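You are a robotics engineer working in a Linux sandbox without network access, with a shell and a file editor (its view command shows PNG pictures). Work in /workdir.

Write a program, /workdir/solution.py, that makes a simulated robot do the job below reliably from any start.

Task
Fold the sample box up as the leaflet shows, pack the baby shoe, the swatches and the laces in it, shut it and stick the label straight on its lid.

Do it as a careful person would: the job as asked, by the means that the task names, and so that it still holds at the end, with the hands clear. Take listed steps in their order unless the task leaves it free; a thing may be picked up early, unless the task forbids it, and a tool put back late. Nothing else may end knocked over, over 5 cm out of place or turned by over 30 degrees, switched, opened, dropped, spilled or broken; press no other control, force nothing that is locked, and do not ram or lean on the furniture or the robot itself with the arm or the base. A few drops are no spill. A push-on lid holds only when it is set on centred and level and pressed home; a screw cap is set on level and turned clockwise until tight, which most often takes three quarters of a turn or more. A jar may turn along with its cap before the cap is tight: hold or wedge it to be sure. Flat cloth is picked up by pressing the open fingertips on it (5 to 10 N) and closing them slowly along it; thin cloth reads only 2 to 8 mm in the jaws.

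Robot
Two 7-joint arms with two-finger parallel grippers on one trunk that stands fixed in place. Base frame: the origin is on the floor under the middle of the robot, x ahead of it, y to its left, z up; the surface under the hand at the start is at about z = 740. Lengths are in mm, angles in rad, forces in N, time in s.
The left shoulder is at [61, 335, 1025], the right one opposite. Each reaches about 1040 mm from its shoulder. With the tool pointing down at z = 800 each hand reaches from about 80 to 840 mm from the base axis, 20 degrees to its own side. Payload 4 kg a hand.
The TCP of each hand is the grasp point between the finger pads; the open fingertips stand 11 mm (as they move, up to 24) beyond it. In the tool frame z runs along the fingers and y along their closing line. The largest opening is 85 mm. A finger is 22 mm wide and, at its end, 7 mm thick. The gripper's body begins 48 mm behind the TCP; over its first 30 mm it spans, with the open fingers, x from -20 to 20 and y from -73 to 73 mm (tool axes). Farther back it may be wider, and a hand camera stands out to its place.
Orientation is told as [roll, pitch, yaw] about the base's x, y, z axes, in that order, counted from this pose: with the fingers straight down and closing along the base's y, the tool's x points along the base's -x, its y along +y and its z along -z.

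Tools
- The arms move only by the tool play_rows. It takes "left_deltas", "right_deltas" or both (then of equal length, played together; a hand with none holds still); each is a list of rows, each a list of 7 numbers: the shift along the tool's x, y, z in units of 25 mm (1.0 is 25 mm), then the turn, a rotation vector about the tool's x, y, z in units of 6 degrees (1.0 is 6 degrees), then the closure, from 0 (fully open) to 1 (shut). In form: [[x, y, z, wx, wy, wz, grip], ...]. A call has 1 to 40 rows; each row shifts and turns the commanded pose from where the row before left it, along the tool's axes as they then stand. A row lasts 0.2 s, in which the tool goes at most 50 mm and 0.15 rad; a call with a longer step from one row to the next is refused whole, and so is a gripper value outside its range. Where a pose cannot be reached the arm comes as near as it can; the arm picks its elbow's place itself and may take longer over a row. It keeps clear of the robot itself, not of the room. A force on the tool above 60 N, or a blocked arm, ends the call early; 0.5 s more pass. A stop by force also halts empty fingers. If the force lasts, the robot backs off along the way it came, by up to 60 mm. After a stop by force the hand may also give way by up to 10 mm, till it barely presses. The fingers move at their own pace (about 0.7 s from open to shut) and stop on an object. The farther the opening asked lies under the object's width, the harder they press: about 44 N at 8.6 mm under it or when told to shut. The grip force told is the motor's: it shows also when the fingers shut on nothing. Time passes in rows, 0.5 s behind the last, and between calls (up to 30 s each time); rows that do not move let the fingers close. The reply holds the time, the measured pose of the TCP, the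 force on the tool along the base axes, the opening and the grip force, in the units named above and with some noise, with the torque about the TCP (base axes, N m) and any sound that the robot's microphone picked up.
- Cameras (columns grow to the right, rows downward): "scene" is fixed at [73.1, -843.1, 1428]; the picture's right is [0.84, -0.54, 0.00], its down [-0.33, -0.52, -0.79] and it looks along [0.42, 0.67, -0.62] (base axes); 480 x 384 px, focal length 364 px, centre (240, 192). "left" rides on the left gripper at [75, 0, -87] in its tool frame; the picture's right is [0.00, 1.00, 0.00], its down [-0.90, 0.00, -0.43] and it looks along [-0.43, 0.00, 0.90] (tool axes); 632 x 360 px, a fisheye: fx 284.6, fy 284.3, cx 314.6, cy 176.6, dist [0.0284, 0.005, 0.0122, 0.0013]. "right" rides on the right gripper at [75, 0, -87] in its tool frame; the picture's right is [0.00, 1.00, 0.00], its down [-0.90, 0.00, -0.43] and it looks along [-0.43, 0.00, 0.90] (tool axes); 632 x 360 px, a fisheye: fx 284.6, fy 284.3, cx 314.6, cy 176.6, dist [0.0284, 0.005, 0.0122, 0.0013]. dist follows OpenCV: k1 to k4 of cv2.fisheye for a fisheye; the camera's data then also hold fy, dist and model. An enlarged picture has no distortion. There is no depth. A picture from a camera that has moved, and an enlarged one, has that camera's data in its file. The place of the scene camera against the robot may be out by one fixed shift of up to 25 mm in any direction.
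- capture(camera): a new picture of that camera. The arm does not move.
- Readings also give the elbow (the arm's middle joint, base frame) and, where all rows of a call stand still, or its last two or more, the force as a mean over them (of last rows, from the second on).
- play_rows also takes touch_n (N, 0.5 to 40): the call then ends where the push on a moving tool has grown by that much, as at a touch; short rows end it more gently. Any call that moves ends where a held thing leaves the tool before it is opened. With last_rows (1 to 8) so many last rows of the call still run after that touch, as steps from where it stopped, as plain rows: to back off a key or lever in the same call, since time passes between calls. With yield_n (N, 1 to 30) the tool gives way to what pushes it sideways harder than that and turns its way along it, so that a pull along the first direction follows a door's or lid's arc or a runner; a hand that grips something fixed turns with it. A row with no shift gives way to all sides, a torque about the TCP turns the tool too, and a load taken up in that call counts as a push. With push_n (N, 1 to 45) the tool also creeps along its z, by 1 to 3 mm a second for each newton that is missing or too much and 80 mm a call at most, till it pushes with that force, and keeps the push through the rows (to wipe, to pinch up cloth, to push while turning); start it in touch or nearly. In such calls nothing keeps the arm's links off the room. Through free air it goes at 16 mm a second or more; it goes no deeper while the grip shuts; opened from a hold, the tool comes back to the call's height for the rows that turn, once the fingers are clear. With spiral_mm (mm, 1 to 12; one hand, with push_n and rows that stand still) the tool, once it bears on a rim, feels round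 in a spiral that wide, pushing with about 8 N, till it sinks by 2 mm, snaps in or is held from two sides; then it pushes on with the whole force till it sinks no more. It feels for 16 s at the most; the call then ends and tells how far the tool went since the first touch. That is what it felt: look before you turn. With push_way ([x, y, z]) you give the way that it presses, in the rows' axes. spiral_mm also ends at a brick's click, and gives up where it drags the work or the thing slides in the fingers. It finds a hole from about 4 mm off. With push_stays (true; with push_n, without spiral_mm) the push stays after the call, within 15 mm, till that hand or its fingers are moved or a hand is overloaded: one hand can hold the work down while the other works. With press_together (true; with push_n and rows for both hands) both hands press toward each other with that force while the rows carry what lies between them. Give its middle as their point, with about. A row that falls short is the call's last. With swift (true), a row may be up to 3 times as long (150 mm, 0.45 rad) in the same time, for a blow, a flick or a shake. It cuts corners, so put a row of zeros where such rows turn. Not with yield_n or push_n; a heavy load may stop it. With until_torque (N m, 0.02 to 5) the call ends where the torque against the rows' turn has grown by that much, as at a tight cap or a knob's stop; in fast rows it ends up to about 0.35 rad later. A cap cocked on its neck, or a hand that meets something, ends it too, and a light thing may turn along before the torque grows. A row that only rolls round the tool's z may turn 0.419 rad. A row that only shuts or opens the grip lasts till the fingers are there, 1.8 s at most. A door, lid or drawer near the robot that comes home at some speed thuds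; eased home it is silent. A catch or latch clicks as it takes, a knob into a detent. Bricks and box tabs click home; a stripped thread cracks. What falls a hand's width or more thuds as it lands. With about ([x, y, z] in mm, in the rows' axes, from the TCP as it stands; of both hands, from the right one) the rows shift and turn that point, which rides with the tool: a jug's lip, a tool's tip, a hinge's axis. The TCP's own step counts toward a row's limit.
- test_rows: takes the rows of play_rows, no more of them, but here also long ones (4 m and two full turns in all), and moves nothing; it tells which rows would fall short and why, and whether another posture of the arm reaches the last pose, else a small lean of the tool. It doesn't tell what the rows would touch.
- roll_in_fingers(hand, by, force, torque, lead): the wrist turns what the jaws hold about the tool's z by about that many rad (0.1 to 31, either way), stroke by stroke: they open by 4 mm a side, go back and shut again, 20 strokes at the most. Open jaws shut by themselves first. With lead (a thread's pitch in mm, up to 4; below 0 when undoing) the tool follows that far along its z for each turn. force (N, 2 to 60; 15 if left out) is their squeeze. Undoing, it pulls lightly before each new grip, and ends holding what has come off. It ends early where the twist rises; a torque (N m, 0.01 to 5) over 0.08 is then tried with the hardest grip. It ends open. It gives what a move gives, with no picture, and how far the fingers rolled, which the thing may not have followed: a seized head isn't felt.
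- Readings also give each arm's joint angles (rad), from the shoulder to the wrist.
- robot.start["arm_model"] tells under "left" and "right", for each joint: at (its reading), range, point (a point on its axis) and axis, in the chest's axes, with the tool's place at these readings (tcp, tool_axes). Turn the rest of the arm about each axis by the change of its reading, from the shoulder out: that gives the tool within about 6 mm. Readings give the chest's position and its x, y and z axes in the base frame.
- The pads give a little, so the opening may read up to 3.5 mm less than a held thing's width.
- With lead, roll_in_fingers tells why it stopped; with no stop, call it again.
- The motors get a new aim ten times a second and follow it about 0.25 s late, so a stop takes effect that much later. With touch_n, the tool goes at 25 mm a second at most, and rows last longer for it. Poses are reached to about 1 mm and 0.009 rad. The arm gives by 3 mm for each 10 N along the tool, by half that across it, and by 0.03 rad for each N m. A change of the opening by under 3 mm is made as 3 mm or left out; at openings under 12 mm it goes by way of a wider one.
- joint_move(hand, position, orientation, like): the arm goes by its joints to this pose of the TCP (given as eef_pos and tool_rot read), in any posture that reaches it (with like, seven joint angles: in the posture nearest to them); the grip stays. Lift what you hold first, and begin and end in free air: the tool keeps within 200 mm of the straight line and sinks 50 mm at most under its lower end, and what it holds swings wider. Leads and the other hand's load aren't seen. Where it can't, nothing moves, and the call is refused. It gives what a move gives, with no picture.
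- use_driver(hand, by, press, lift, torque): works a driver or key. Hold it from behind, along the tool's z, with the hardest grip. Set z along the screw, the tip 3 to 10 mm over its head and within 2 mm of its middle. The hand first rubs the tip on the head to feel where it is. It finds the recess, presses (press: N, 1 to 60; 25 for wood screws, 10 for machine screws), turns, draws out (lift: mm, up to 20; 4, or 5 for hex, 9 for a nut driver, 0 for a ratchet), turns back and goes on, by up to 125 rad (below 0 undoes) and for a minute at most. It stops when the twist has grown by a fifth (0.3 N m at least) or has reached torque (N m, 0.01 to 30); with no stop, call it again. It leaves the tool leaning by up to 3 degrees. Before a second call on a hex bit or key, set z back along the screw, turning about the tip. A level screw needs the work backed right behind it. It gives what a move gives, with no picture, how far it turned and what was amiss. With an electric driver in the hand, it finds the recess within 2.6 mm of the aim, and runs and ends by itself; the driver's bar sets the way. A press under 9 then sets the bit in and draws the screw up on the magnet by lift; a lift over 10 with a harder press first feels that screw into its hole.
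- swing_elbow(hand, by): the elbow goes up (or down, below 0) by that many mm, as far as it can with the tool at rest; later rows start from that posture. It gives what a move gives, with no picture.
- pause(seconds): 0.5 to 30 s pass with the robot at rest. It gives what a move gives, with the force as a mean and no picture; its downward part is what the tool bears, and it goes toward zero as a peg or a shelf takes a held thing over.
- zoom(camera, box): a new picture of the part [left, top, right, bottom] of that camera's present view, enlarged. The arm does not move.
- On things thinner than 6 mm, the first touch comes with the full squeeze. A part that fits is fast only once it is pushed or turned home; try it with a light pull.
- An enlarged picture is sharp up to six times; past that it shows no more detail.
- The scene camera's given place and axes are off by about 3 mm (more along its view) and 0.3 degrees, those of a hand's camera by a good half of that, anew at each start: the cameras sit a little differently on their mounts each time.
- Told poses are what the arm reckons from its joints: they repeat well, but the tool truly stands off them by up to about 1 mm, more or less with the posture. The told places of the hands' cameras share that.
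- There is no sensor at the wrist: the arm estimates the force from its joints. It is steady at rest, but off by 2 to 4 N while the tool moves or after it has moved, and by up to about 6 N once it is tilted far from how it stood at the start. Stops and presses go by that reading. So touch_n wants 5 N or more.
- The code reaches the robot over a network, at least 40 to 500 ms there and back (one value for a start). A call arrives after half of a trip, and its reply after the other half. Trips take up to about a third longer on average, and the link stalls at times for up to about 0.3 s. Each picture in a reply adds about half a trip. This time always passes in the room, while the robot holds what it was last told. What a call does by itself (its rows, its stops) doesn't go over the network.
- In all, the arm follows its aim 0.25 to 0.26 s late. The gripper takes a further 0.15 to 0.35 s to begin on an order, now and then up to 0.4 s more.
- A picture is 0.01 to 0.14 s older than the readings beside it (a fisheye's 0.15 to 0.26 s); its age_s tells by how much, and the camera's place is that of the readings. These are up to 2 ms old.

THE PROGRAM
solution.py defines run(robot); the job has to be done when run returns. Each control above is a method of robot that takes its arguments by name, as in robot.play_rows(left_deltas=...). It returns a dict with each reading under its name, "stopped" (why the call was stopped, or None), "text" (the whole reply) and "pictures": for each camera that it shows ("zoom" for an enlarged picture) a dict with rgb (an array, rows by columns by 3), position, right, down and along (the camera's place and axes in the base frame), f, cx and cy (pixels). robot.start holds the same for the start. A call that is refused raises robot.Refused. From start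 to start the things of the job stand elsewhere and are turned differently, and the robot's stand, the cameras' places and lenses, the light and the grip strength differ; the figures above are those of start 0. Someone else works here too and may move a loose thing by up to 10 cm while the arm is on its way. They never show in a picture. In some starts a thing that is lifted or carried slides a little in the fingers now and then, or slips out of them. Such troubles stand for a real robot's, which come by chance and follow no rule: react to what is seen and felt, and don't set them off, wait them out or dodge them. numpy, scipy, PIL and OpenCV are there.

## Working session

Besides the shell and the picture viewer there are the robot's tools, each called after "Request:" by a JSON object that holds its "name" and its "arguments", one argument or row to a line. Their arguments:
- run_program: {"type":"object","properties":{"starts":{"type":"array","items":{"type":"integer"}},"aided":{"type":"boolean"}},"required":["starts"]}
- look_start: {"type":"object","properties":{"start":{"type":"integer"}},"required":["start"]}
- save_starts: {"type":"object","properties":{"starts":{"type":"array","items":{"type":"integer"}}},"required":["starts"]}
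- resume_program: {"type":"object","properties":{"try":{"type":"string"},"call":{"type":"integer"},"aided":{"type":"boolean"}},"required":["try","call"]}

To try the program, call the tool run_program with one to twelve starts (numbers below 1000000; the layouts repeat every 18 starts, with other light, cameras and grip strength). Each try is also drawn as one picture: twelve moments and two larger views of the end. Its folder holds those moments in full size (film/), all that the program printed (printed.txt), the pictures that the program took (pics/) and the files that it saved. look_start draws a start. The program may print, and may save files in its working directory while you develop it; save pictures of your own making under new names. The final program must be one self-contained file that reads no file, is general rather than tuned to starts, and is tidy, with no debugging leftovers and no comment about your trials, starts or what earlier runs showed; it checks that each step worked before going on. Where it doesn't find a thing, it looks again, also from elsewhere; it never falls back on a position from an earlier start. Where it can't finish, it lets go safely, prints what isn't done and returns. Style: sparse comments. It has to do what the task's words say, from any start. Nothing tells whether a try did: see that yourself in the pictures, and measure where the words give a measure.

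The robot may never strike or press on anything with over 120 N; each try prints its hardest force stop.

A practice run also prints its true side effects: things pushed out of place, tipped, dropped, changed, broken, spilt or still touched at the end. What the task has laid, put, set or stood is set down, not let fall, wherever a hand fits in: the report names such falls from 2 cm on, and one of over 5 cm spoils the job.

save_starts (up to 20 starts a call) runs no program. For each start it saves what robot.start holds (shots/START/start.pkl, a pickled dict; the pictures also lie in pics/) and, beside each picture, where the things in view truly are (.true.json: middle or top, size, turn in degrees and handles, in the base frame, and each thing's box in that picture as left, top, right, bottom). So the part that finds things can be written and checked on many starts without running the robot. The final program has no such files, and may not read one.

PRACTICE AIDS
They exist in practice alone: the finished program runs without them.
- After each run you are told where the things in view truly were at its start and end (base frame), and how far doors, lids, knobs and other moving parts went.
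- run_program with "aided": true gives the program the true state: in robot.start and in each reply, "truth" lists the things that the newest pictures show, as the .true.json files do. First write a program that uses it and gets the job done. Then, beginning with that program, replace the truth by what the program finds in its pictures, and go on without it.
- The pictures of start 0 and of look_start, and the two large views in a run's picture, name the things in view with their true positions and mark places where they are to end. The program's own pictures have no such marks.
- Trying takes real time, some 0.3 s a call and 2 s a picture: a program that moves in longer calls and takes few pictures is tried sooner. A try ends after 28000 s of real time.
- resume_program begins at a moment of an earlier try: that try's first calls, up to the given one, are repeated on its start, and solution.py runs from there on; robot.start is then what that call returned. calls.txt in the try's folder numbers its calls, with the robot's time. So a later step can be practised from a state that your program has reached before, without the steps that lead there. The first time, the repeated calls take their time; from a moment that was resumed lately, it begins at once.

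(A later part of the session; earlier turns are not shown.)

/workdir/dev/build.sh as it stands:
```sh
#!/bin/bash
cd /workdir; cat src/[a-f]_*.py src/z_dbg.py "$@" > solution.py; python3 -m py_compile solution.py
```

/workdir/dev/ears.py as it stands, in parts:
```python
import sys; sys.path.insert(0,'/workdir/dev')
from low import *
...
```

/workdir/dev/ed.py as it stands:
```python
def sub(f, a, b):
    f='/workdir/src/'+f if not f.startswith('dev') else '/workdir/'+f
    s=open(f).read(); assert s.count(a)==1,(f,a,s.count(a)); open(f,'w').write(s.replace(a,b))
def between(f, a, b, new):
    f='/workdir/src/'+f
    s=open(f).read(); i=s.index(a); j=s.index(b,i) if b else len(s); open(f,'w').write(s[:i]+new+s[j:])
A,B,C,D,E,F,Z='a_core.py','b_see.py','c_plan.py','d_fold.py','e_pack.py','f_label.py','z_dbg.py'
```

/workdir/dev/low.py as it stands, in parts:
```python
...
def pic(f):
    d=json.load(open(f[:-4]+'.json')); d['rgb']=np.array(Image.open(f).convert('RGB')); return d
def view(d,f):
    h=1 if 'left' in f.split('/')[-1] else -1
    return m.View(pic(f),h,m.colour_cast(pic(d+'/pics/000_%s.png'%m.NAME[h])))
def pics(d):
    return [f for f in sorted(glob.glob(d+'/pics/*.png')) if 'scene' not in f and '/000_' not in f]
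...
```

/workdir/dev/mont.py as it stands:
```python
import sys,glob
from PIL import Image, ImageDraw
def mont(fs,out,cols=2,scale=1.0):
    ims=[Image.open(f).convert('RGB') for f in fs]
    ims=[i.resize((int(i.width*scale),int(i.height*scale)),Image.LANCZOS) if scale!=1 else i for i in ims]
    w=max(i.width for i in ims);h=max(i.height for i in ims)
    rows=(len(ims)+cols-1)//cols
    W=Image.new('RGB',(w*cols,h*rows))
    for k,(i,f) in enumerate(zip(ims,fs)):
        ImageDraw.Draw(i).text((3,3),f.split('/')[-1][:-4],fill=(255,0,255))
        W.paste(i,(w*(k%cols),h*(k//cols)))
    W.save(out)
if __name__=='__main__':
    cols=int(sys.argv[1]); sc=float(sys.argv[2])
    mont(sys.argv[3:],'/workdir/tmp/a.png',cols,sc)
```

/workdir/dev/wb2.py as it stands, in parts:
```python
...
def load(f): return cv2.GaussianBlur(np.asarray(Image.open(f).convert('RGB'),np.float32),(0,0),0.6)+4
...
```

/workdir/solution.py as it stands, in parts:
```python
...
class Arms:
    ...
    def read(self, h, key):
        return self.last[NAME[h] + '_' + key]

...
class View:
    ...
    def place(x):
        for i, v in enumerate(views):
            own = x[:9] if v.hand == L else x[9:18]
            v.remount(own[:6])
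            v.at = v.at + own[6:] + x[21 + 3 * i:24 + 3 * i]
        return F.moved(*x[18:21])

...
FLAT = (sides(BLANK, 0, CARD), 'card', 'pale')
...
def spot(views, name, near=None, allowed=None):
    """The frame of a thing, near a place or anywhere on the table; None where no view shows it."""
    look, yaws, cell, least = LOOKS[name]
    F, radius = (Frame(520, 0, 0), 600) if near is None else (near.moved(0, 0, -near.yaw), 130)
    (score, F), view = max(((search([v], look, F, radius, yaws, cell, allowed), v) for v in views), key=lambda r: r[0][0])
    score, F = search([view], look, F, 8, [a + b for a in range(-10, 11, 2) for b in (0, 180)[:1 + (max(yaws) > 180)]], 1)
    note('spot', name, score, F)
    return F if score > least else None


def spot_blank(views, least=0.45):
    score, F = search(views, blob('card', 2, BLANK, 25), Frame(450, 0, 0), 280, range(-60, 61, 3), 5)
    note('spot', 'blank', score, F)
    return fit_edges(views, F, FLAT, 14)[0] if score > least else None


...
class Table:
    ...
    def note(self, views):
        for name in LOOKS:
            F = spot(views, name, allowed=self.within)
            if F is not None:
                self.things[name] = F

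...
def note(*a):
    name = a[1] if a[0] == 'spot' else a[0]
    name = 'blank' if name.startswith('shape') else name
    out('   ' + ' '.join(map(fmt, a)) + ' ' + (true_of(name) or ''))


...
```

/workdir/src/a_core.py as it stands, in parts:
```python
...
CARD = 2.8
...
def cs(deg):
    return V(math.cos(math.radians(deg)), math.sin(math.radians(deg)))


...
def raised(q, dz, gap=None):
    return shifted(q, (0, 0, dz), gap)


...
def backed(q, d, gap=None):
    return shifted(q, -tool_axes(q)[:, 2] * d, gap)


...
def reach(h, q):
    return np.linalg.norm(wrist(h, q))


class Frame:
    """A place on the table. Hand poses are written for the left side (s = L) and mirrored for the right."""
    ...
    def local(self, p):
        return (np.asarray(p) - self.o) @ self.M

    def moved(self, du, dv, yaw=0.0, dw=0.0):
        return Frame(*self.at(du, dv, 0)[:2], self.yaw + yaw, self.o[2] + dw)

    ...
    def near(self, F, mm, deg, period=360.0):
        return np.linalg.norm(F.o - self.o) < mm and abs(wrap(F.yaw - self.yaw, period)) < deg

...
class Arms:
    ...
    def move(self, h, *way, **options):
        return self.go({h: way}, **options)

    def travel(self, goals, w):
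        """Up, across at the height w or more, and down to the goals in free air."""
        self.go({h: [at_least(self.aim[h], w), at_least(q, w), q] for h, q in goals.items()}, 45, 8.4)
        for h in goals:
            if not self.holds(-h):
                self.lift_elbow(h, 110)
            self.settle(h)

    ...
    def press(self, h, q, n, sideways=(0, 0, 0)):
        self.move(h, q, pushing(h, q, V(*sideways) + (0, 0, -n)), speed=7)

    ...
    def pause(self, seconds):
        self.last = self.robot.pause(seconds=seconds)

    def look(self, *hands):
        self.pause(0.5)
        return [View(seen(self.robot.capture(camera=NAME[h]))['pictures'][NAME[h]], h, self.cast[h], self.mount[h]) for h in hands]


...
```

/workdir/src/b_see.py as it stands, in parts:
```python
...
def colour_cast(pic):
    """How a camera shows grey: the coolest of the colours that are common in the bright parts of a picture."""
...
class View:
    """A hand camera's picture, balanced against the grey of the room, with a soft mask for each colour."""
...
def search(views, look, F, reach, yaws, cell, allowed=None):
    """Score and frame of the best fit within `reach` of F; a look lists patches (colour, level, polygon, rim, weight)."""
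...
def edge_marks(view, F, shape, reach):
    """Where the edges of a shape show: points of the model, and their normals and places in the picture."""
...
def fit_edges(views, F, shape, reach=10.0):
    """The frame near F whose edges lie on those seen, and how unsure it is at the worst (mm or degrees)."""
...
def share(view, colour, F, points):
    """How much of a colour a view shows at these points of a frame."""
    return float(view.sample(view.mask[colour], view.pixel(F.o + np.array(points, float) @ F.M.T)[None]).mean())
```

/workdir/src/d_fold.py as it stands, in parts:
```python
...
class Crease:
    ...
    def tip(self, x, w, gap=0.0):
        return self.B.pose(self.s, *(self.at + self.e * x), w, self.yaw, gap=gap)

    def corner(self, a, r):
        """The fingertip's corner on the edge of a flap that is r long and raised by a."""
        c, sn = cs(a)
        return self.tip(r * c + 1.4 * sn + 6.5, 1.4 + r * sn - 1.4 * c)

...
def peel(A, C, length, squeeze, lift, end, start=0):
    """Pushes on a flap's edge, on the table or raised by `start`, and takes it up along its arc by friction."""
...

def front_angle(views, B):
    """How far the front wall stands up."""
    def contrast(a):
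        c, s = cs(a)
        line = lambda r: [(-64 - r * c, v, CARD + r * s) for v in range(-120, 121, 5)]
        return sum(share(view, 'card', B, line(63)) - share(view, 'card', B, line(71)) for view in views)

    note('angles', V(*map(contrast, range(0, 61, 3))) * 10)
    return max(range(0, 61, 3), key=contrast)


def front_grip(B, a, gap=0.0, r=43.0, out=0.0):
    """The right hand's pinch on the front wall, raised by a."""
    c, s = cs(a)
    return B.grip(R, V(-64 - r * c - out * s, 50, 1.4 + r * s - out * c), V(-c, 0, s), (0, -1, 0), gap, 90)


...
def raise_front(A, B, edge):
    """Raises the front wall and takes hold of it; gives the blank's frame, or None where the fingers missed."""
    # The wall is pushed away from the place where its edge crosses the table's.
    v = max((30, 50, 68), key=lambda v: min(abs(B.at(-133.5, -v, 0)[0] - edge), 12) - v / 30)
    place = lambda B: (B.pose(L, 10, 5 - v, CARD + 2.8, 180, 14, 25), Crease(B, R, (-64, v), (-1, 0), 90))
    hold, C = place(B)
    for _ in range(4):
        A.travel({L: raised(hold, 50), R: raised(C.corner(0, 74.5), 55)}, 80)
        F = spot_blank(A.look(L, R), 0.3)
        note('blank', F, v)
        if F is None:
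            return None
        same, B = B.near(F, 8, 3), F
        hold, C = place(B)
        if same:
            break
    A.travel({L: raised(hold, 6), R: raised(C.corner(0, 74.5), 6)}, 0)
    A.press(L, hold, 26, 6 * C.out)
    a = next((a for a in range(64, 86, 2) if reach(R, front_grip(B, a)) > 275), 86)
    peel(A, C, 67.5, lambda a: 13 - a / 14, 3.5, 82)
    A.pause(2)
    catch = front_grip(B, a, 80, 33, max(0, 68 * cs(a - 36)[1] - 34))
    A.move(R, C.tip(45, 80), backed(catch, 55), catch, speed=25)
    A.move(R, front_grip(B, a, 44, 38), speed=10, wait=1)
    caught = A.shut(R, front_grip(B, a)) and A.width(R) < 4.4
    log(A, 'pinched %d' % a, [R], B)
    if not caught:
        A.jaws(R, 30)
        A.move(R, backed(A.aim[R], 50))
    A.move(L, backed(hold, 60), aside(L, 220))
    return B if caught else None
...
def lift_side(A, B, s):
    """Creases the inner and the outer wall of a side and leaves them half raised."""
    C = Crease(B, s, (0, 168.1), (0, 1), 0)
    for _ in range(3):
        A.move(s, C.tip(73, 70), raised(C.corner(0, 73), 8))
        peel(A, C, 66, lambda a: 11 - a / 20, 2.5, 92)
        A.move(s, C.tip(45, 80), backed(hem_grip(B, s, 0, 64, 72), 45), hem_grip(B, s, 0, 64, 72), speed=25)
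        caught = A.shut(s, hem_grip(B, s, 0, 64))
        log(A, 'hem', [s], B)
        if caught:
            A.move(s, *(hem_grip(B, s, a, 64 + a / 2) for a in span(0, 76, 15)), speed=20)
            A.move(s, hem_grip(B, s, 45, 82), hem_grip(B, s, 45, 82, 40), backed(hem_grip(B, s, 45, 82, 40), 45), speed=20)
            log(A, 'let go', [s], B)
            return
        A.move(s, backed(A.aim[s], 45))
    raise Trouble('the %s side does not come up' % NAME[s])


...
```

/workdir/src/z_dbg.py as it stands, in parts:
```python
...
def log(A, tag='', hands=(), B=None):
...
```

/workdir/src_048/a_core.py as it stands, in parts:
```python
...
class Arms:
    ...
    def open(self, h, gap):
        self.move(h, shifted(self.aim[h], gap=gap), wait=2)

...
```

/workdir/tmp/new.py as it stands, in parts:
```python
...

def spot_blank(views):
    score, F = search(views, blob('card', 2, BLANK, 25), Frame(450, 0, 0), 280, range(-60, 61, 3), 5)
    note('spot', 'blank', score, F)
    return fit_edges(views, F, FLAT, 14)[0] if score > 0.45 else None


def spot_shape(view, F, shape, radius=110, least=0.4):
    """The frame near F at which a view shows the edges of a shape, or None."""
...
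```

View /workdir/tmp/a.png

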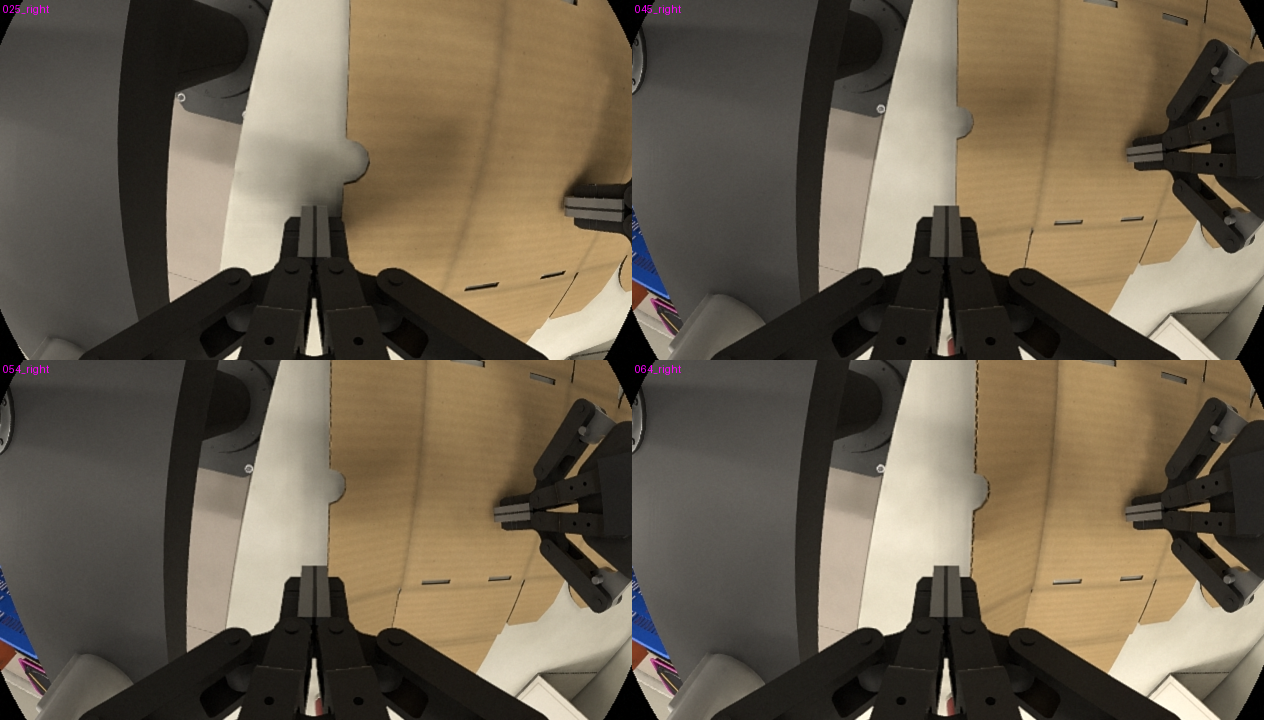

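```bash
cd /workdir; python3 - <<'EOF'
import sys
sys.path.insert(0,'/workdir/dev')
from ed import *
between(D, 'def front_angle', 'def front_grip', '''def front_angle(view, B, v):
    """The least angle by which the front wall stands up, as seen from over its edge."""
    line = lambda c, s: [(-64 - 64 * c, d - v, CARD + 64 * s) for d in range(20, 91, 5)]
    return next((a for a in range(0, 60, 3) if share(view, 'card', B, line(*cs(a))) > 0.4), 60)


''')
between(D, "    A.travel({L: raised(hold, 6), R: raised(C.corner(0, 74.5), 6)}, 0)", "    catch = front_grip", '''    A.travel({L: raised(hold, 6), R: C.tip(75, 80)}, 0)
    A.press(L, hold, 26, 6 * C.out)
    for _ in range(3):
        start = front_angle(*A.look(R), B, v)
        log(A, 'front at %d' % start, [], B)
        if start >= 30:
            break
        peel(A, C, 67.5, lambda a: 13 - a / 14, 3.5, 82, start * (start > 11))
        A.pause(2)
        A.move(R, C.tip(75, 80))
    a = next((a for a in range(64, 86, 2) if reach(R, front_grip(B, a)) > 275), 86)
''')
sub(D, "A.move(R, C.tip(45, 80), backed(catch, 55), catch, speed=25)", "A.move(R, backed(catch, 55), catch, speed=25)")
sub(D, "R: raised(C.corner(0, 74.5), 55)}, 80)", "R: C.tip(75, 80)}, 80)")
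sub(D, "        A.move(s, C.tip(73, 70), raised(C.corner(0, 73), 8))\n", "")
EOF
sed -n 20,105p src/d_fold.py; cat dev/t_420.py
```

```text
        c, sn = cs(a)
        return self.out * (radial * c - along * sn) + V(0, 0, radial * sn + along * c)


def peel(A, C, length, squeeze, lift, end, start=0):
    """Pushes on a flap's edge, on the table or raised by `start`, and takes it up along its arc by friction."""
    h = C.s
    if start:
        A.move(h, C.tip(length + 20, 70), C.corner(start, length + 16), speed=30)
        A.move(h, pushing(h, C.corner(start, length), C.vector(start, -squeeze(start), 0)), speed=6)
        angles = span(start, end, 8.5)
    else:
        A.move(h, C.tip(length + 7, 70), raised(C.corner(0, length + 7), 8))
        for extra in range(3):
            down = pushing(h, C.corner(0, length + 7 + 3 * extra), (0, 0, -4 - 2 * extra))
            with suppress(Bump):
                A.move(h, raised(down, 9), down, down, pushing(h, C.corner(0, length), C.vector(0, -squeeze(0), -3 - extra)), speed=6)
            off = (A.pose(h) - C.corner(0, length))[:3]
            log(A, 'push %.1f' % (off @ C.out), [h, -h], C.B)
            if off[2] < 1.6 and off @ C.out < 5:
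                break
            A.move(h, raised(A.pose(h), 8))
        length += np.clip(off @ C.out, -6, 4)
        angles = [0, *span(0, 20, 5.1), 20, *span(20, end, 8.5)]
    A.move(h, *(pushing(h, C.corner(a, length), C.vector(a, -squeeze(a), lift * min(1, a / 14) - 0.5)) for a in angles))
    log(A, 'peeled', [h], C.B)


def front_angle(view, B, v):
    """The least angle by which the front wall stands up, as seen from over its edge."""
    line = lambda c, s: [(-64 - 64 * c, d - v, CARD + 64 * s) for d in range(20, 91, 5)]
    return next((a for a in range(0, 60, 3) if share(view, 'card', B, line(*cs(a))) > 0.4), 60)


def front_grip(B, a, gap=0.0, r=43.0, out=0.0):
    """The right hand's pinch on the front wall, raised by a."""
    c, s = cs(a)
    return B.grip(R, V(-64 - r * c - out * s, 50, 1.4 + r * s - out * c), V(-c, 0, s), (0, -1, 0), gap, 90)


def lid_grip(B, a, gap=0.0, bend=0.0):
    """The left hand's pinch on the lid from its side, with the back wall raised by a."""
    wall, e, v = V(cs(a)[0], 0, cs(a)[1]), V(cs(a + bend)[0], 0, cs(a + bend)[1]), V(0, 1, 0)
    c, s = cs(80)
    return B.grip(L, V(64, 62, 1.4) + 68.3 * wall + 110 * e, c * e + s * v, c * v - s * e, gap, 270)


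def raise_front(A, B, edge):
    """Raises the front wall and takes hold of it; gives the blank's frame, or None where the fingers missed."""
    # The wall is pushed away from the place where its edge crosses the table's.
    v = max((30, 50, 68), key=lambda v: min(abs(B.at(-133.5, -v, 0)[0] - edge), 12) - v / 30)
    place = lambda B: (B.pose(L, 10, 5 - v, CARD + 2.8, 180, 14, 25), Crease(B, R, (-64, v), (-1, 0), 90))
    hold, C = place(B)
    for _ in range(4):
        A.travel({L: raised(hold, 50), R: C.tip(75, 80)}, 80)
        F = spot_blank(A.look(L, R), 0.3)
        note('blank', F, v)
        if F is None:
            return None
        same, B = B.near(F, 8, 3), F
        hold, C = place(B)
        if same:
            break
    A.travel({L: raised(hold, 6), R: C.tip(75, 80)}, 0)
    A.press(L, hold, 26, 6 * C.out)
    for _ in range(3):
        start = front_angle(*A.look(R), B, v)
        log(A, 'front at %d' % start, [], B)
        if start >= 30:
            break
        peel(A, C, 67.5, lambda a: 13 - a / 14, 3.5, 82, start * (start > 11))
        A.pause(2)
        A.move(R, C.tip(75, 80))
    a = next((a for a in range(64, 86, 2) if reach(R, front_grip(B, a)) > 275), 86)
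    catch = front_grip(B, a, 80, 33, max(0, 68 * cs(a - 36)[1] - 34))
    A.move(R, backed(catch, 55), catch, speed=25)
    A.move(R, front_grip(B, a, 44, 38), speed=10, wait=1)
    caught = A.shut(R, front_grip(B, a)) and A.width(R) < 4.4
    log(A, 'pinched %d' % a, [R], B)
    if not caught:
        A.jaws(R, 30)
        A.move(R, backed(A.aim[R], 50))
    A.move(L, backed(hold, 60), aside(L, 220))
    return B if caught else None




def run(robot):
    A = resumed(robot, 200, -70)
    A.aim[R][6] = A.aim[L][6] = 0
    A.settle(R)
    A.jaws(R, 30)
    A.move(R, backed(A.aim[R], 50))
    A.move(L, backed(A.aim[L], 60), aside(L, 220))
    A.let_go(L, R)
    table = Table()
    global fold_side
    def fold_side(A, B, s):
        B, _ = find_box(A, s, B, FLAP[s], 165)
        for end in (-1, 1):
            fold_ear(A, B, s, end)
        raise Trouble('enough')
    try:
        fold_box(A, table)
    except Trouble as why:
        print(why)
```

```bash
cd /workdir; dev/build.sh dev/t_420.py; python3 -c "import ast;ast.parse(open('solution.py').read())"
```

```text
(no output)
```

Request:
{"name": "resume_program", "arguments": {
  "try": "064_start420",
  "call": 23,
  "aided": true
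}}

```text
start 420: the program ran to its end; ended at 270 s after 121 calls; force stops 0; side effects: sample box lid is still touched; sample box flap is still touched; sample box left dust is still touched; picture: runs/070_start420/film.png
truly, at the start (base frame, mm): sample box middle [490.0, -49.0, 741.0], turned -69.0 degrees; baby shoe middle [459.0, -343.0, 762.0], turned 76.0 degrees; sample box inside top [493.0, -48.0, 743.0], turned -69.0 degrees; swatches middle [716.0, -307.0, 748.0], turned 154.0 degrees; laces middle [569.0, 400.0, 749.0], turned 6.0 degrees; label middle [738.0, 260.0, 815.0], turned -95.0 degrees; sample box left back ear middle [537.0, 96.0, 741.0], turned to 0.0 degrees (shut 90.0, open 0.0); sample box left inner wall middle [416.0, 138.0, 741.0], turned to 0.0 degrees (shut 90.0, open 0.0); sample box left wall top middle [430.0, 104.0, 741.0], turned to 0.0 degrees (shut 90.0, open 0.0); sample box left outer wall middle [443.0, 69.0, 741.0], turned to 0.0 degrees (shut 90.0, open 0.0); sample box left lid wing middle [633.0, 122.0, 741.0], turned to 0.0 degrees (shut 90.0, open 0.0); sample box back wall middle [581.0, -14.0, 741.0], turned to -0.0 degrees (shut 90.0, open 0.0); sample box right front ear middle [443.0, -195.0, 741.0], turned to -0.0 degrees (shut 90.0, open 0.0); sample box right inner wall middle [563.0, -237.0, 741.0], turned to 0.0 degrees (shut 90.0, open 0.0); sample box right wall top middle [550.0, -203.0, 741.0], turned to 0.0 degrees (shut 90.0, open 0.0); sample box right outer wall middle [536.0, -168.0, 741.0], turned to 0.0 degrees (shut 90.0, open 0.0)
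truly, at the end (base frame, mm): sample box middle [464.0, 17.0, 742.0], turned -90.0 degrees; baby shoe middle [459.0, -343.0, 762.0], turned 76.0 degrees; sample box inside top [468.0, 17.0, 743.0], turned -90.0 degrees; swatches middle [716.0, -307.0, 748.0], turned 154.0 degrees; laces middle [569.0, 400.0, 749.0], turned 6.0 degrees; label middle [738.0, 260.0, 815.0], turned -95.0 degrees; sample box left lid wing middle [553.0, 125.0, 868.0], turned to -0.7 degrees (shut 90.0, open 0.0); sample box tuck flap middle [589.0, 18.0, 952.0], turned to 0.1 degrees (shut 90.0, open 0.0); sample box lid middle [553.0, 18.0, 867.0], turned to -23.1 degrees (shut 90.0, open 0.0); sample box right wall top middle [465.0, -148.0, 742.0], turned to 0.3 degrees (shut 90.0, open 0.0); sample box right lid wing middle [555.0, -90.0, 867.0], turned to -3.1 degrees (shut 90.0, open 0.0); sample box right inner wall middle [466.0, -185.0, 742.0], turned to -0.0 degrees (shut 90.0, open 0.0); sample box right front ear middle [422.0, -72.0, 780.0], turned to 92.0 degrees (shut 90.0, open 0.0); sample box right outer wall middle [465.0, -111.0, 742.0], turned to 0.0 degrees (shut 90.0, open 0.0); sample box right back ear middle [500.0, -70.0, 774.0], turned to 95.5 degrees (shut 90.0, open 0.0); sample box left back ear middle [528.0, 136.0, 774.0], turned to -0.9 degrees (shut 90.0, open 0.0)
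truly, parts that move: sample box left back ear turns from 90 (shut) to 0 (open) degrees: 0 at the start, -0.9 to 0 on the way, -0.9 at the end; sample box left inner wall turns from 90 (shut) to 0 (open) degrees: 0 at the start, -0.1 to 0 on the way, -0.1 at the end; sample box left wall top turns from 90 (shut) to 0 (open) degrees: 0 at the start, -0.2 to 0 on the way, -0.1 at the end; sample box left outer wall turns from 90 (shut) to 0 (open) degrees: 0 at the start, 0 to 0.2 on the way, 0.2 at the end; sample box left lid wing turns from 90 (shut) to 0 (open) degrees: 0 at the start, -0.7 to 0.2 on the way, -0.7 at the end; sample box back wall turns from 90 (shut) to 0 (open) degrees: -0 at the start, -0.7 to 134.8 on the way, 89.7 at the end; sample box right front ear turns from 90 (shut) to 0 (open) degrees: -0 at the start, -8.6 to 166.8 on the way, 92 at the end; sample box right inner wall turns from 90 (shut) to 0 (open) degrees: 0 at the start, -0.1 to 0 on the way, -0 at the end
enough
```

```bash
cd /workdir; cat runs/070_start420/log.txt | cut -c1-220; cat runs/070_start420/printed.txt | tail -20
```

```text
   spot blank 0.76 (500.0,-35.0,24.0) T(497,-35,24)
   spot blank 0.77 (495.0,-40.0,24.0) T(497,-35,24)
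   spot baby shoe 0.97 (461.8,-333.3,168.0) T(459,-343,166)
   spot swatches 0.88 (716.3,-308.4,-114.0) T(716,-307,-116)
   spot laces 0.83 (569.2,400.7,6.0) T(569,400,6)
   spot boot 0.87 (587.0,-448.0,2.0) T(583,-458,-180)
   spot label 0.92 (738.0,261.0,-4.0) T(738,260,-5)
   survey 4 380.00 (498.4,-34.5,23.5) [-1.0, -0.5, -0.2, -0.1, -0.1, 0.1] [0.9, 1.7, 1.7, -0.3, 0.2, -0.0] 
   place -11.64 465.00 20.00 0 30.00 319.90 618.86 
   spot blank 0.54 (450.0,10.0,-60.0) T(497,-35,24)
   blank (424.9,2.6,-54.9) 50 T(497,-35,24)
   spot blank 0.43 (385.0,90.0,-60.0) T(497,-35,24)
   blank (385.7,80.5,-60.6) 50 T(497,-35,24)
   elbow left 113.25 43.23 [25.0, 48.0, -12.0, 88.0, -8.0, 69.0, 30.0] t: 90.4 
   spot blank 0.34 (310.0,205.0,-54.0) T(497,-35,24)
   blank (329.9,210.6,-58.5) 50 T(497,-35,24)
   elbow left 234.75 234.75 [-19.0, 61.0, -66.0, 109.0, 36.0, 69.0, -6.0] t: 97.5 
   spot blank 0.09 (265.0,265.0,-21.0) T(497,-35,24)
   blank None 50 T(497,-35,24)
 !! t104 right hand out of reach, approached as far as the arm can: row 3 (row 3: the arm would meet the other arm; short by 30.0 mm and 0.0 rad)
   spot blank 0.76 (495.0,-35.0,24.0) T(497,-35,24)
   spot blank 0.75 (495.0,-35.0,24.0) T(497,-35,24)
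   spot baby shoe 0.95 (460.8,-333.2,166.0) T(459,-343,166)
   spot swatches 0.92 (715.3,-308.1,-114.0) T(716,-307,-116)
   spot laces 0.82 (569.2,400.7,6.0) T(569,400,6)
   spot boot 0.88 (587.0,-448.0,2.0) T(583,-458,-180)
   spot label 0.92 (738.0,261.0,-4.0) T(738,260,-5)
   survey 4 380.00 (498.3,-34.4,23.5) [-1.0, -0.5, -0.4, -0.1, -0.1, 0.1] [0.9, 1.7, 1.8, -0.3, 0.2, -0.0] 
   place -11.64 465.00 20.00 0 30.00 319.90 618.86 
   elbow left 161.77 56.63 [17.0, 50.0, -16.0, 85.0, -24.0, 38.0, -32.0] t: 127.3 
   spot blank 0.53 (450.0,10.0,-60.0) T(497,-35,24)
   blank (425.4,1.3,-54.5) 50 T(497,-35,24)
   spot blank 0.43 (390.0,15.0,57.0) T(497,-35,24)
   blank (543.0,-74.2,33.9) 50 T(497,-35,24)
   spot blank 0.54 (490.0,-100.0,51.0) T(497,-35,24)
   blank (482.5,-104.2,51.8) 50 T(497,-35,24)
   spot blank 0.48 (480.0,-120.0,21.0) T(497,-35,24)
   blank (475.0,-131.3,19.5) 50 T(497,-35,24)
front at 60 t147 box53,83,4/0 F29
pinched 72 t151 r[-77.3 -49.4 42.9] d[-0 -1 -1] f[-0 -2 0] e6 j18,26,0|0,-1,90 box53,83,4/0
   spot blank 0.75 (490.0,-25.0,21.0) T(494,-29,22)
   spot blank 0.74 (490.0,-30.0,21.0) T(494,-29,22)
   spot baby shoe 0.94 (461.0,-332.2,168.0) T(459,-343,166)
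   spot swatches 0.89 (715.3,-308.1,-114.0) T(716,-307,-116)
   spot laces 0.83 (569.2,400.7,6.0) T(569,400,6)
   spot boot 0.93 (586.0,-448.0,2.0) T(583,-458,-180)
   spot label 0.92 (738.0,261.0,-4.0) T(738,260,-5)
   survey 4 380.00 (494.7,-28.6,22.3) [-1.0, -0.4, -0.2, -0.1, -0.1, 0.1] [1.0, 1.6, 1.9, -0.3, 0.1, -0.0] 
   place -11.64 465.00 20.00 0 30.00 319.90 618.86 
   spot blank 0.54 (465.0,-75.0,39.0) T(494,-29,22)
   blank (496.5,-26.1,21.7) 68 T(494,-29,22)
front at 21 t189 box-3,-2,0/0
peeled t194 r[-81.2 -67.8 65.0] d[1 -0 1] f[-4 -1 1] e62 j14,35,-20|17,42,67 box-2,-2,0/0 F83
front at 42 t198 box-2,-2,0/0 F44
pinched 64 t203 r[-84.6 -49.6 39.1] d[2 -0 1] f[-3 -1 -0] e-68 j53,32,24|29,-12,45 w3.3 box-3,-2,0/0 F64
lid t218 r[-97.3 -49.1 334.6] d[1 -1 -0] f[-1 -4 -1] e10 j60,2,-22|55,67,-19 w2.6 l[220.4 64.0 190.3] d[-0 -2 1] f[-2 -1 1] e61 j-13,81,-22|-64,93,-166 w2.6 box-6,-2,0/21 F20
carried t222 r[-65.0 -68.4 169.6] d[1 -2 -0] f[-1 -1 1] e23 j25,42,-7|-8,88,60 w3.3 l[147.0 43.9 321.3] d[-1 -2 1] f[2 -2 0] e94 j-20,55,-30|-57,79,-100 w3.3 box-25,-21,1/23 F139 B28 RFe-3
carried t235 r[-64.0 -49.3 113.6] d[-0 -1 1] f[-3 -2 -2] e13 j39,30,-3|2,50,46 w3.3 l[110.8 62.9 245.2] d[-1 -1 -2] f[4 -0 4] e119 j-27,58,-33|-56,70,-62 w3.3 box-1,-3,0/0 F91 B72 Lid3 RFe-1
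carried t237 r[-71.0 -49.5 43.7] d[-0 -1 0] f[-0 -2 0] e-12 j51,33,5|10,26,34 w3.3 l[17.0 62.2 175.1] d[1 -0 -2] f[1 -2 2] e180 j-38,63,-41|-60,50,-10 w3.3 box0,-3,0/0 F80 B104
carried t239 r[-74.0 -49.5 43.2] d[-0 -1 -0] f[0 -2 -1] e-24 j57,33,10|13,22,29 w3.3 l[-3.1 62.0 160.3] d[1 -0 -4] f[-1 -2 8] e177 j-38,64,-39|-60,50,-13 w3.3 box0,-3,0/0 F76 B135 Lid-35
carried t244 r[-57.5 -50.3 43.7] d[1 0 -0] f[-2 -2 1] e29 j31,42,-8|0,52,52 w3.3 l[137.9 62.8 153.5] d[-0 -1 -2] f[3 0 4] e92 j-20,71,-24|-55,78,-85 w3.3 box-2,-3,1/0 F100 B89 Lid-40
carried t246 r[-64.1 -49.9 44.2] d[0 -0 0] f[-2 -1 1] e15 j38,37,-3|4,39,44 w3.3 l[106.5 62.4 173.1] d[1 -0 -1] f[-0 -2 3] e113 j-24,65,-29|-56,70,-62 w2.6 box0,-3,0/0 F90 Lid-22
   spot shape 0.6 0.82 (466.4,16.0,0.1) T(465,17,0)
box t254 box-1,1,-0/0
ear t260 r[-46.9 -46.6 13.6] d[0 0 0] f[2 -2 0] e163 j-6,54,-43|14,29,145 box-2,1,-0/0 F78 B90 Lid-24 RFe167
ear t268 r[44.4 -46.9 12.9] d[2 1 1] f[-4 -4 1] e97 j5,46,-25|17,1,141 box-2,1,-0/0 RFe92 RBe172 RW-3
enough
```

```bash
cd /workdir; for d in runs/064_* runs/059_*; do echo $d $(grep -E "spot blank|^   blank" $d/log.txt | awk '{print $3, $4}' | tr '\n' '|' | cut -c1-250); done; ls runs/070_start420/pics | head -60; cat dev/low.py | head -50
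```

```text
runs/064_start373 0.84 (380.0,-65.0,-6.0)|0.84 (375.0,-65.0,-6.0)|123 94|
runs/064_start416 0.89 (400.0,40.0,15.0)|0.84 (400.0,35.0,15.0)|123 96|
runs/064_start417 0.88 (385.0,-5.0,3.0)|0.84 (385.0,-5.0,3.0)|123 96|
runs/064_start418 0.86 (405.0,0.0,33.0)|0.84 (405.0,0.0,30.0)|115 95|
runs/064_start419 0.84 (510.0,15.0,-21.0)|0.84 (510.0,10.0,-21.0)|114 96|
runs/064_start420 0.83 (490.0,-50.0,21.0)|0.87 (490.0,-50.0,21.0)|100 93|
runs/064_start421 0.87 (370.0,-40.0,15.0)|0.87 (370.0,-45.0,15.0)|114 94|
runs/064_start422 0.89 (385.0,-10.0,-3.0)|0.82 (385.0,-10.0,-3.0)|103 96|
runs/064_start423 0.85 (375.0,100.0,-6.0)|0.85 (375.0,95.0,-6.0)|110 100|
runs/064_start424 0.85 (495.0,70.0,-27.0)|0.84 (495.0,70.0,-27.0)|82 99|
runs/064_start425 0.89 (410.0,-95.0,12.0)|0.85 (410.0,-95.0,12.0)|125 90|
runs/064_start426 0.87 (530.0,60.0,9.0)|0.86 (535.0,60.0,9.0)|121 97|
runs/059_start190 0.84 (495.0,70.0,-27.0)|0.86 (495.0,70.0,-27.0)|81 92|
runs/059_start209 0.89 (410.0,-95.0,12.0)|0.83 (405.0,-95.0,12.0)|122 92|
runs/059_start301 0.85 (380.0,-70.0,-3.0)|0.84 (375.0,-65.0,-6.0)|124 98|
runs/059_start302 0.85 (500.0,35.0,3.0)|0.86 (500.0,30.0,3.0)|122 95|
runs/059_start316 0.81 (495.0,70.0,-27.0)|0.84 (495.0,65.0,-27.0)|80 96|
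runs/059_start328 0.88 (405.0,-5.0,33.0)|0.83 (405.0,-5.0,33.0)|117 95|
runs/059_start350 0.85 (390.0,-5.0,-3.0)|0.81 (385.0,-10.0,-3.0)|104 97|
runs/059_start365 0.85 (510.0,15.0,-21.0)|0.83 (510.0,10.0,-21.0)|112 99|
runs/059_start369 0.88 (375.0,95.0,-6.0)|0.87 (375.0,95.0,-6.0)|112 96|
runs/059_start373 0.83 (380.0,-65.0,-6.0)|0.84 (375.0,-65.0,-6.0)|123 96|
runs/059_start381 0.89 (385.0,-5.0,3.0)|0.87 (385.0,-5.0,3.0)|122 97|
runs/059_start393 0.85 (465.0,20.0,9.0)|0.85 (465.0,15.0,9.0)|122 98|
032_left.json
032_left.png
033_right.json
033_right.png
044_left.json
044_left.png
045_right.json
045_right.png
049_left.json
049_left.png
050_right.json
050_right.png
054_left.json
054_left.png
055_right.json
055_right.png
059_left.json
059_left.png
060_right.json
060_right.png
065_left.json
065_left.png
066_right.json
066_right.png
071_left.json
071_left.png
072_right.json
072_right.png
080_left.json
080_left.png
081_right.json
081_right.png
085_left.json
085_left.png
086_right.json
086_right.png
091_left.json
091_left.png
092_right.json
092_right.png
096_left.json
096_left.png
097_right.json
097_right.png
100_left.json
100_left.png
101_right.json
101_right.png
105_left.json
105_left.png
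106_right.json
106_right.png
110_right.json
110_right.png
124_left.json
124_left.png
125_right.json
125_right.png
128_left.json
128_left.png
import sys,glob,re,json,importlib.util,numpy as np
from PIL import Image
from multiprocessing import Pool
sp=importlib.util.spec_from_file_location('sol','/workdir/solution.py'); m=importlib.util.module_from_spec(sp); sp.loader.exec_module(m)
m.out=lambda s:None
def pic(f):
    d=json.load(open(f[:-4]+'.json')); d['rgb']=np.array(Image.open(f).convert('RGB')); return d
def view(d,f):
    h=1 if 'left' in f.split('/')[-1] else -1
    return m.View(pic(f),h,m.colour_cast(pic(d+'/pics/000_%s.png'%m.NAME[h])))
def pics(d):
    return [f for f in sorted(glob.glob(d+'/pics/*.png')) if 'scene' not in f and '/000_' not in f]
def one(d):
    L=open(d+'/log.txt').read().split('\n')
    b=[l for l in L if l.strip().startswith('blank (')]
    if not b: return ''
    B=m.Frame(*map(float,re.search(r'\(([-\d.,]+)\)',b[0]).group(1).split(',')))
    fs=[f for f in pics(d) if json.load(open(f[:-4]+'.json'))['position'][2]<930][:2]
    vs=[view(d,f) for f in fs]
    sc=[]
    m.note=lambda *a:sc.append(a[2])
    F=m.spot_blank(vs)
    cnt=lambda G:[len(m.edge_marks(v,G,m.FLAT,6)[0]) for v in vs]
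    return '%s %.2f %s %s shifted u %s v %s'%(d[5:],sc[0],F and np.round([*B.local(F.o)[:2],F.yaw-B.yaw],1).tolist(),cnt(B),cnt(B.moved(18,0)),cnt(B.moved(0,18)))
if __name__=='__main__':
    for s in Pool(4).map(one,sorted(glob.glob('runs/059_start*')+glob.glob('runs/064_start*'))): print(s)
```

```bash
cd /workdir; cat > dev/low2.py <<'EOF'
import sys; sys.path.insert(0,'/workdir/dev')
from low import *
def test(vs,B,tag):
    cnt=lambda G:[len(m.edge_marks(v,G,m.FLAT,3)[0]) for v in vs]
    F,un=m.fit_edges(vs,B,m.FLAT,14)
    rng=np.random.default_rng(1); bad=[]
    for k in range(14):
        a=rng.uniform(0,360); r=rng.uniform(15,100)
        G,u2=m.fit_edges(vs,B.moved(*(r*m.cs(a)),rng.uniform(-8,8)),m.FLAT,14)
        S=B
        if not F.near(G,4,2): bad.append((sum(cnt(G)),min(cnt(G))))
    return '%s %s un%.1f %s bad %s'%(tag,np.round([*B.local(F.o)[:2],F.yaw-B.yaw],1).tolist(),un,cnt(F),sorted(bad)[::-1][:3])
def one(d):
    L=open(d+'/log.txt').read().split('\n')
    b=[l for l in L if l.strip().startswith('blank (')] or [l for l in L if l.strip().startswith('survey')]
    B=m.Frame(*map(float,re.search(r'\(([-\d.,]+)\)',b[0]).group(1).split(',')))
    fs=[f for f in pics(d) if json.load(open(f[:-4]+'.json'))['position'][2]<930][:2]
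    return test([view(d,f) for f in fs],B,d[5:])
if __name__=='__main__':
    for s in Pool(4).map(one,sorted(glob.glob('runs/059_start*')+glob.glob('runs/064_start*'))): print(s)
    d='runs/070_start420'
    fs=[f for f in pics(d) if json.load(open(f[:-4]+'.json'))['position'][2]<960]
    print(fs)
    for i,B in ((0,(498.4,-34.5,23.5)),):
        vs=[m.View(pic(f),1 if 'left' in f.split('/')[-1] else -1,m.colour_cast(pic('runs/064_start420/pics/000_%s.png'%('left' if 'left' in f else 'right')))) for f in fs[i:i+2]]
        print(test(vs,m.Frame(*B),'070'))
EOF
OMP_NUM_THREADS=1 python3 dev/low2.py;  python3 dev/mont.py 2 1 runs/070_start420/pics/{049_left,050_right}.png
```

```text
059_start190 [-0.5, 4.5, -1.1] un1.0 [39, 93] bad [(101, 38), (101, 38), (59, 6)]
059_start209 [-0.5, 1.7, 0.8] un1.0 [124, 43] bad [(113, 51), (113, 51), (66, 20)]
059_start301 [-2.9, -0.6, -0.2] un0.7 [124, 95] bad [(85, 36), (59, 15), (58, 17)]
059_start302 [-2.7, 1.3, -0.1] un0.7 [59, 95] bad [(58, 13), (55, 14), (49, 20)]
059_start316 [-0.5, -1.6, 0.4] un0.7 [27, 96] bad [(119, 50), (117, 48), (90, 32)]
059_start328 [-0.1, 1.9, -0.5] un0.8 [107, 95] bad [(94, 43), (68, 27), (52, 15)]
059_start350 [-0.4, 1.2, 0.4] un0.8 [104, 69] bad [(99, 44), (53, 16), (41, 13)]
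059_start365 [0.6, -0.3, -0.2] un0.7 [112, 95] bad [(159, 79), (102, 46), (75, 30)]
059_start369 [-0.6, 1.2, -0.2] un0.7 [94, 96] bad [(79, 27), (74, 25), (65, 16)]
059_start373 [-1.9, 1.5, -0.4] un0.6 [122, 94] bad [(112, 53), (91, 40), (61, 15)]
059_start381 [-0.7, 3.2, -0.3] un0.6 [104, 91] bad [(91, 40), (67, 26), (43, 8)]
059_start393 [0.4, 2.8, -0.5] un0.6 [114, 97] bad [(93, 46), (74, 34), (60, 18)]
064_start373 [-2.1, 1.6, -0.4] un0.6 [123, 94] bad [(113, 54), (88, 38), (61, 19)]
064_start416 [0.1, 4.4, -0.1] un1.0 [111, 67] bad [(88, 40), (65, 30), (42, 10)]
064_start417 [0.7, 1.6, -0.1] un0.6 [123, 92] bad [(143, 58), (125, 55), (59, 12)]
064_start418 [-0.7, -1.0, 0.7] un0.8 [90, 94] bad [(149, 63), (88, 38), (75, 32)]
064_start419 [-0.1, -1.2, 0.5] un0.8 [95, 96] bad [(143, 71), (120, 53), (81, 32)]
064_start420 [-1.1, 0.2, 0.2] un0.6 [100, 95] bad [(158, 66), (98, 39), (83, 31)]
064_start421 [1.0, 2.4, -0.7] un0.6 [103, 94] bad [(87, 38), (85, 37), (55, 16)]
064_start422 [1.1, 2.7, -0.4] un0.7 [102, 94] bad [(88, 36), (62, 18), (60, 20)]
064_start423 [1.7, 0.7, -0.0] un0.6 [111, 97] bad [(83, 33), (82, 31), (67, 16)]
064_start424 [-0.3, -1.2, -0.0] un0.4 [82, 97] bad [(97, 30), (96, 35), (47, 15)]
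064_start425 [-0.8, 1.7, -0.6] un0.6 [113, 88] bad [(93, 44), (75, 31), (42, 9)]
064_start426 [-0.1, -0.3, 0.1] un0.5 [108, 94] bad [(84, 34), (80, 30), (75, 30)]
['runs/070_start420/pics/032_left.png', 'runs/070_start420/pics/033_right.png', 'runs/070_start420/pics/054_left.png', 'runs/070_start420/pics/055_right.png', 'runs/070_start420/pics/059_left.png', 'runs/070_start420/pics/060_right.png', 'runs/070_start420/pics/065_left.png', 'runs/070_start420/pics/066_right.png', 'runs/070_start420/pics/071_left.png', 'runs/070_start420/pics/072_right.png', 'runs/070_start420/pics/091_left.png', 'runs/070_start420/pics/092_right.png', 'runs/070_start420/pics/096_left.png', 'runs/070_start420/pics/097_right.png', 'runs/070_start420/pics/100_left.png', 'runs/070_start420/pics/101_right.png', 'runs/070_start420/pics/105_left.png', 'runs/070_start420/pics/106_right.png', 'runs/070_start420/pics/110_right.png', 'runs/070_start420/pics/133_left.png', 'runs/070_start420/pics/134_right.png', 'runs/070_start420/pics/138_right.png', 'runs/070_start420/pics/146_right.png']
070 [-0.2, -11.2, 2.7] un1.8 [67, 70] bad [(67, 32), (53, 23), (44, 21)]
```

View /workdir/tmp/a.png

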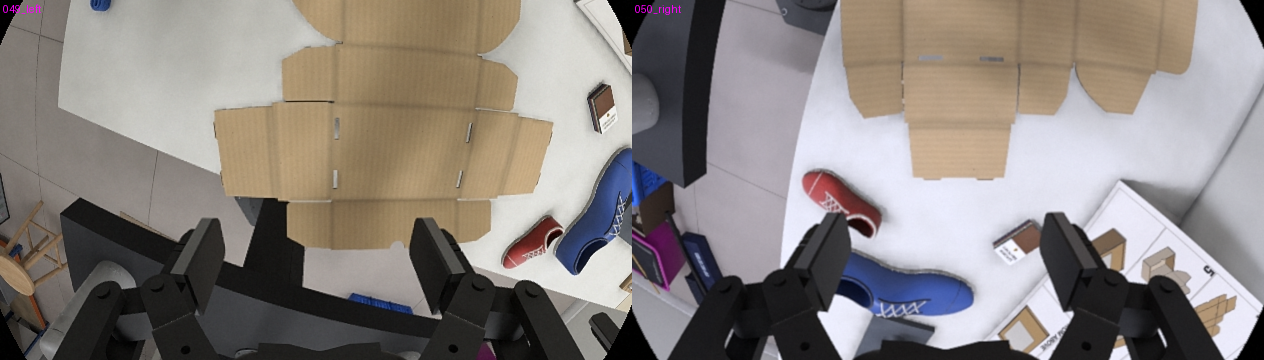

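```bash
cd /workdir; ls runs/064_start420 | head -20; grep -n -A32 "^def raise_front" runs/064_start420/*.py 2>/dev/null | head -60;  python3 dev/mont.py 2 1 runs/070_start420/pics/{054_left,055_right,133_left,134_right}.png
```

```text
calls.txt
film
film.png
log.txt
pics
printed.txt
solution.py
798:def raise_front(A, B):
799-    """Raises the front wall and takes hold of it; gives the blank's frame, or None where the fingers missed."""
800-    for _ in range(4):
801-        hold = B.pose(L, 10, -25, CARD + 2.8, 180, 14, 25)
802-        C = Crease(B, R, (-64, 30), (-1, 0), 90)
803-        A.travel({L: raised(hold, 50), R: raised(C.corner(0, 74.5), 55)}, 80)
804-        views = A.look(L, R)
805-        F = spot_blank(views) if min(len(edge_marks(v, B, FLAT, 6)[0]) for v in views) < 25 else fit_edges(views, B, FLAT, 6)[0]
806-        note('blank', F, *(len(edge_marks(v, B, FLAT, 6)[0]) for v in views))
807-        if F is None:
808-            return None
809-        same, B = B.near(F, 8, 3), F
810-        if same:
811-            break
812-    hold = B.pose(L, 10, -25, CARD + 2.8, 180, 14, 25)
813-    C = Crease(B, R, (-64, 30), (-1, 0), 90)
814-    A.travel({L: raised(hold, 6), R: raised(C.corner(0, 74.5), 6)}, 0)
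815-    A.press(L, hold, 26, 6 * C.out)
816-    a = next((a for a in range(64, 86, 2) if reach(R, front_grip(B, a)) > 275), 86)
817-    for _ in range(3):
818-        peel(A, C, 67.5, lambda a: 13 - a / 14, 3.5, 82)
819-        A.pause(2)
820-        catch = front_grip(B, a, 80, 33, max(0, 68 * cs(a - 36)[1] - 34))
821-        A.move(R, C.tip(45, 80), backed(catch, 55), catch, speed=25)
822-        A.move(R, front_grip(B, a, 44, 38), speed=10, wait=1)
823-        caught = A.shut(R, front_grip(B, a))
824-        log(A, 'pinched %d' % a, [R], B)
825-        if caught:
826-            break
827-        A.move(R, backed(A.aim[R], 40), C.tip(81, 60), raised(C.corner(0, 74.5), 6))
828-    A.move(L, backed(hold, 60), aside(L, 220))
829-    return B if caught else None
830-
```

View /workdir/tmp/a.png

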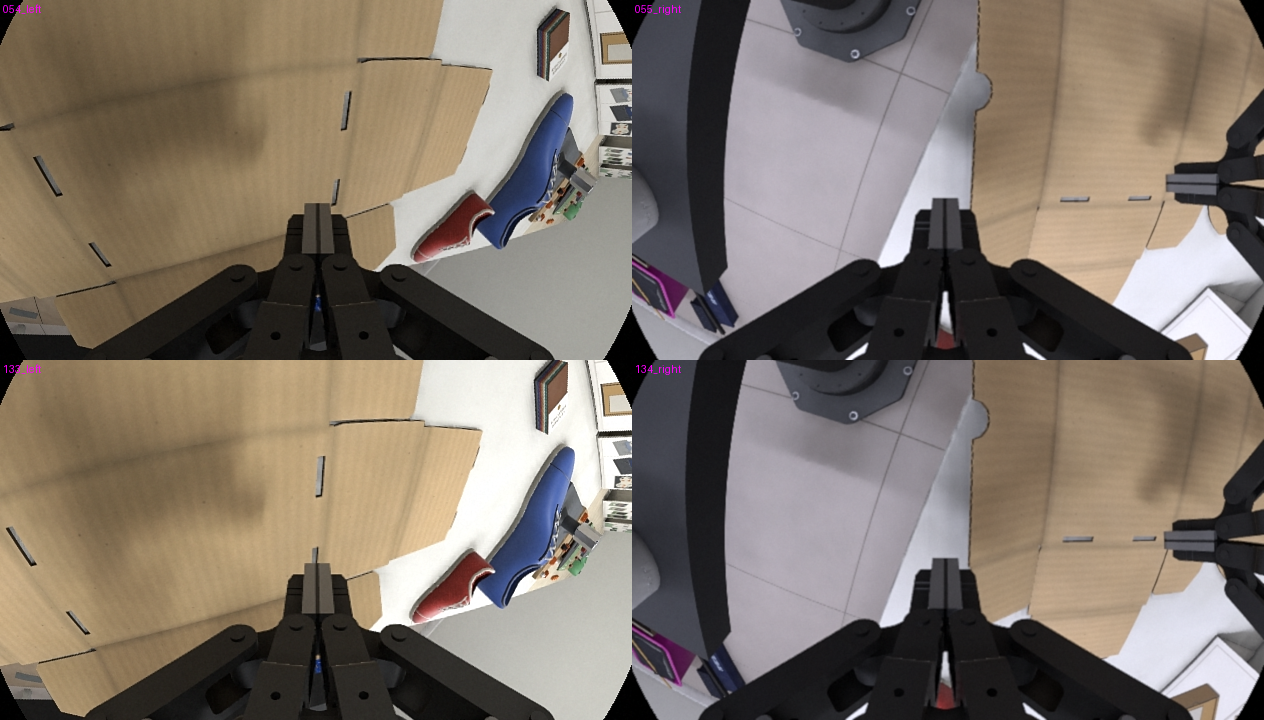

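```bash
cd /workdir; python3 - <<'EOF'
import sys
sys.path.insert(0,'/workdir/dev')
from ed import *
between(D, "    for _ in range(4):\n        A.travel({L: raised(hold, 50)", "    A.travel({L: raised(hold, 6)", '''    A.travel({L: raised(hold, 50), R: C.tip(75, 80)}, 80)
    views = A.look(L, R)
    note('blank', fit_edges(views, B, FLAT, 6)[0], v, *(len(edge_marks(view, B, FLAT, 6)[0]) for view in views))
    if min(len(edge_marks(view, B, FLAT, 6)[0]) for view in views) < 25:
        return None
    B = fit_edges(views, B, FLAT, 6)[0]
    hold, C = place(B)
''')
sub(D, "or None where the fingers missed.", "or None where it has moved or was missed.")
sub(B, "def spot_blank(views, least=0.45):", "def spot_blank(views):")
sub(B, "if score > least else None\n\n\ndef spot_shape", "if score > 0.45 else None\n\n\ndef spot_shape")
EOF
dev/build.sh dev/t_420.py; grep -n "spot_blank" solution.py
```

```text
604:def spot_blank(views):
679:            B = spot_blank(views[-2:])
684:            B = spot_blank(views[-2:])
```

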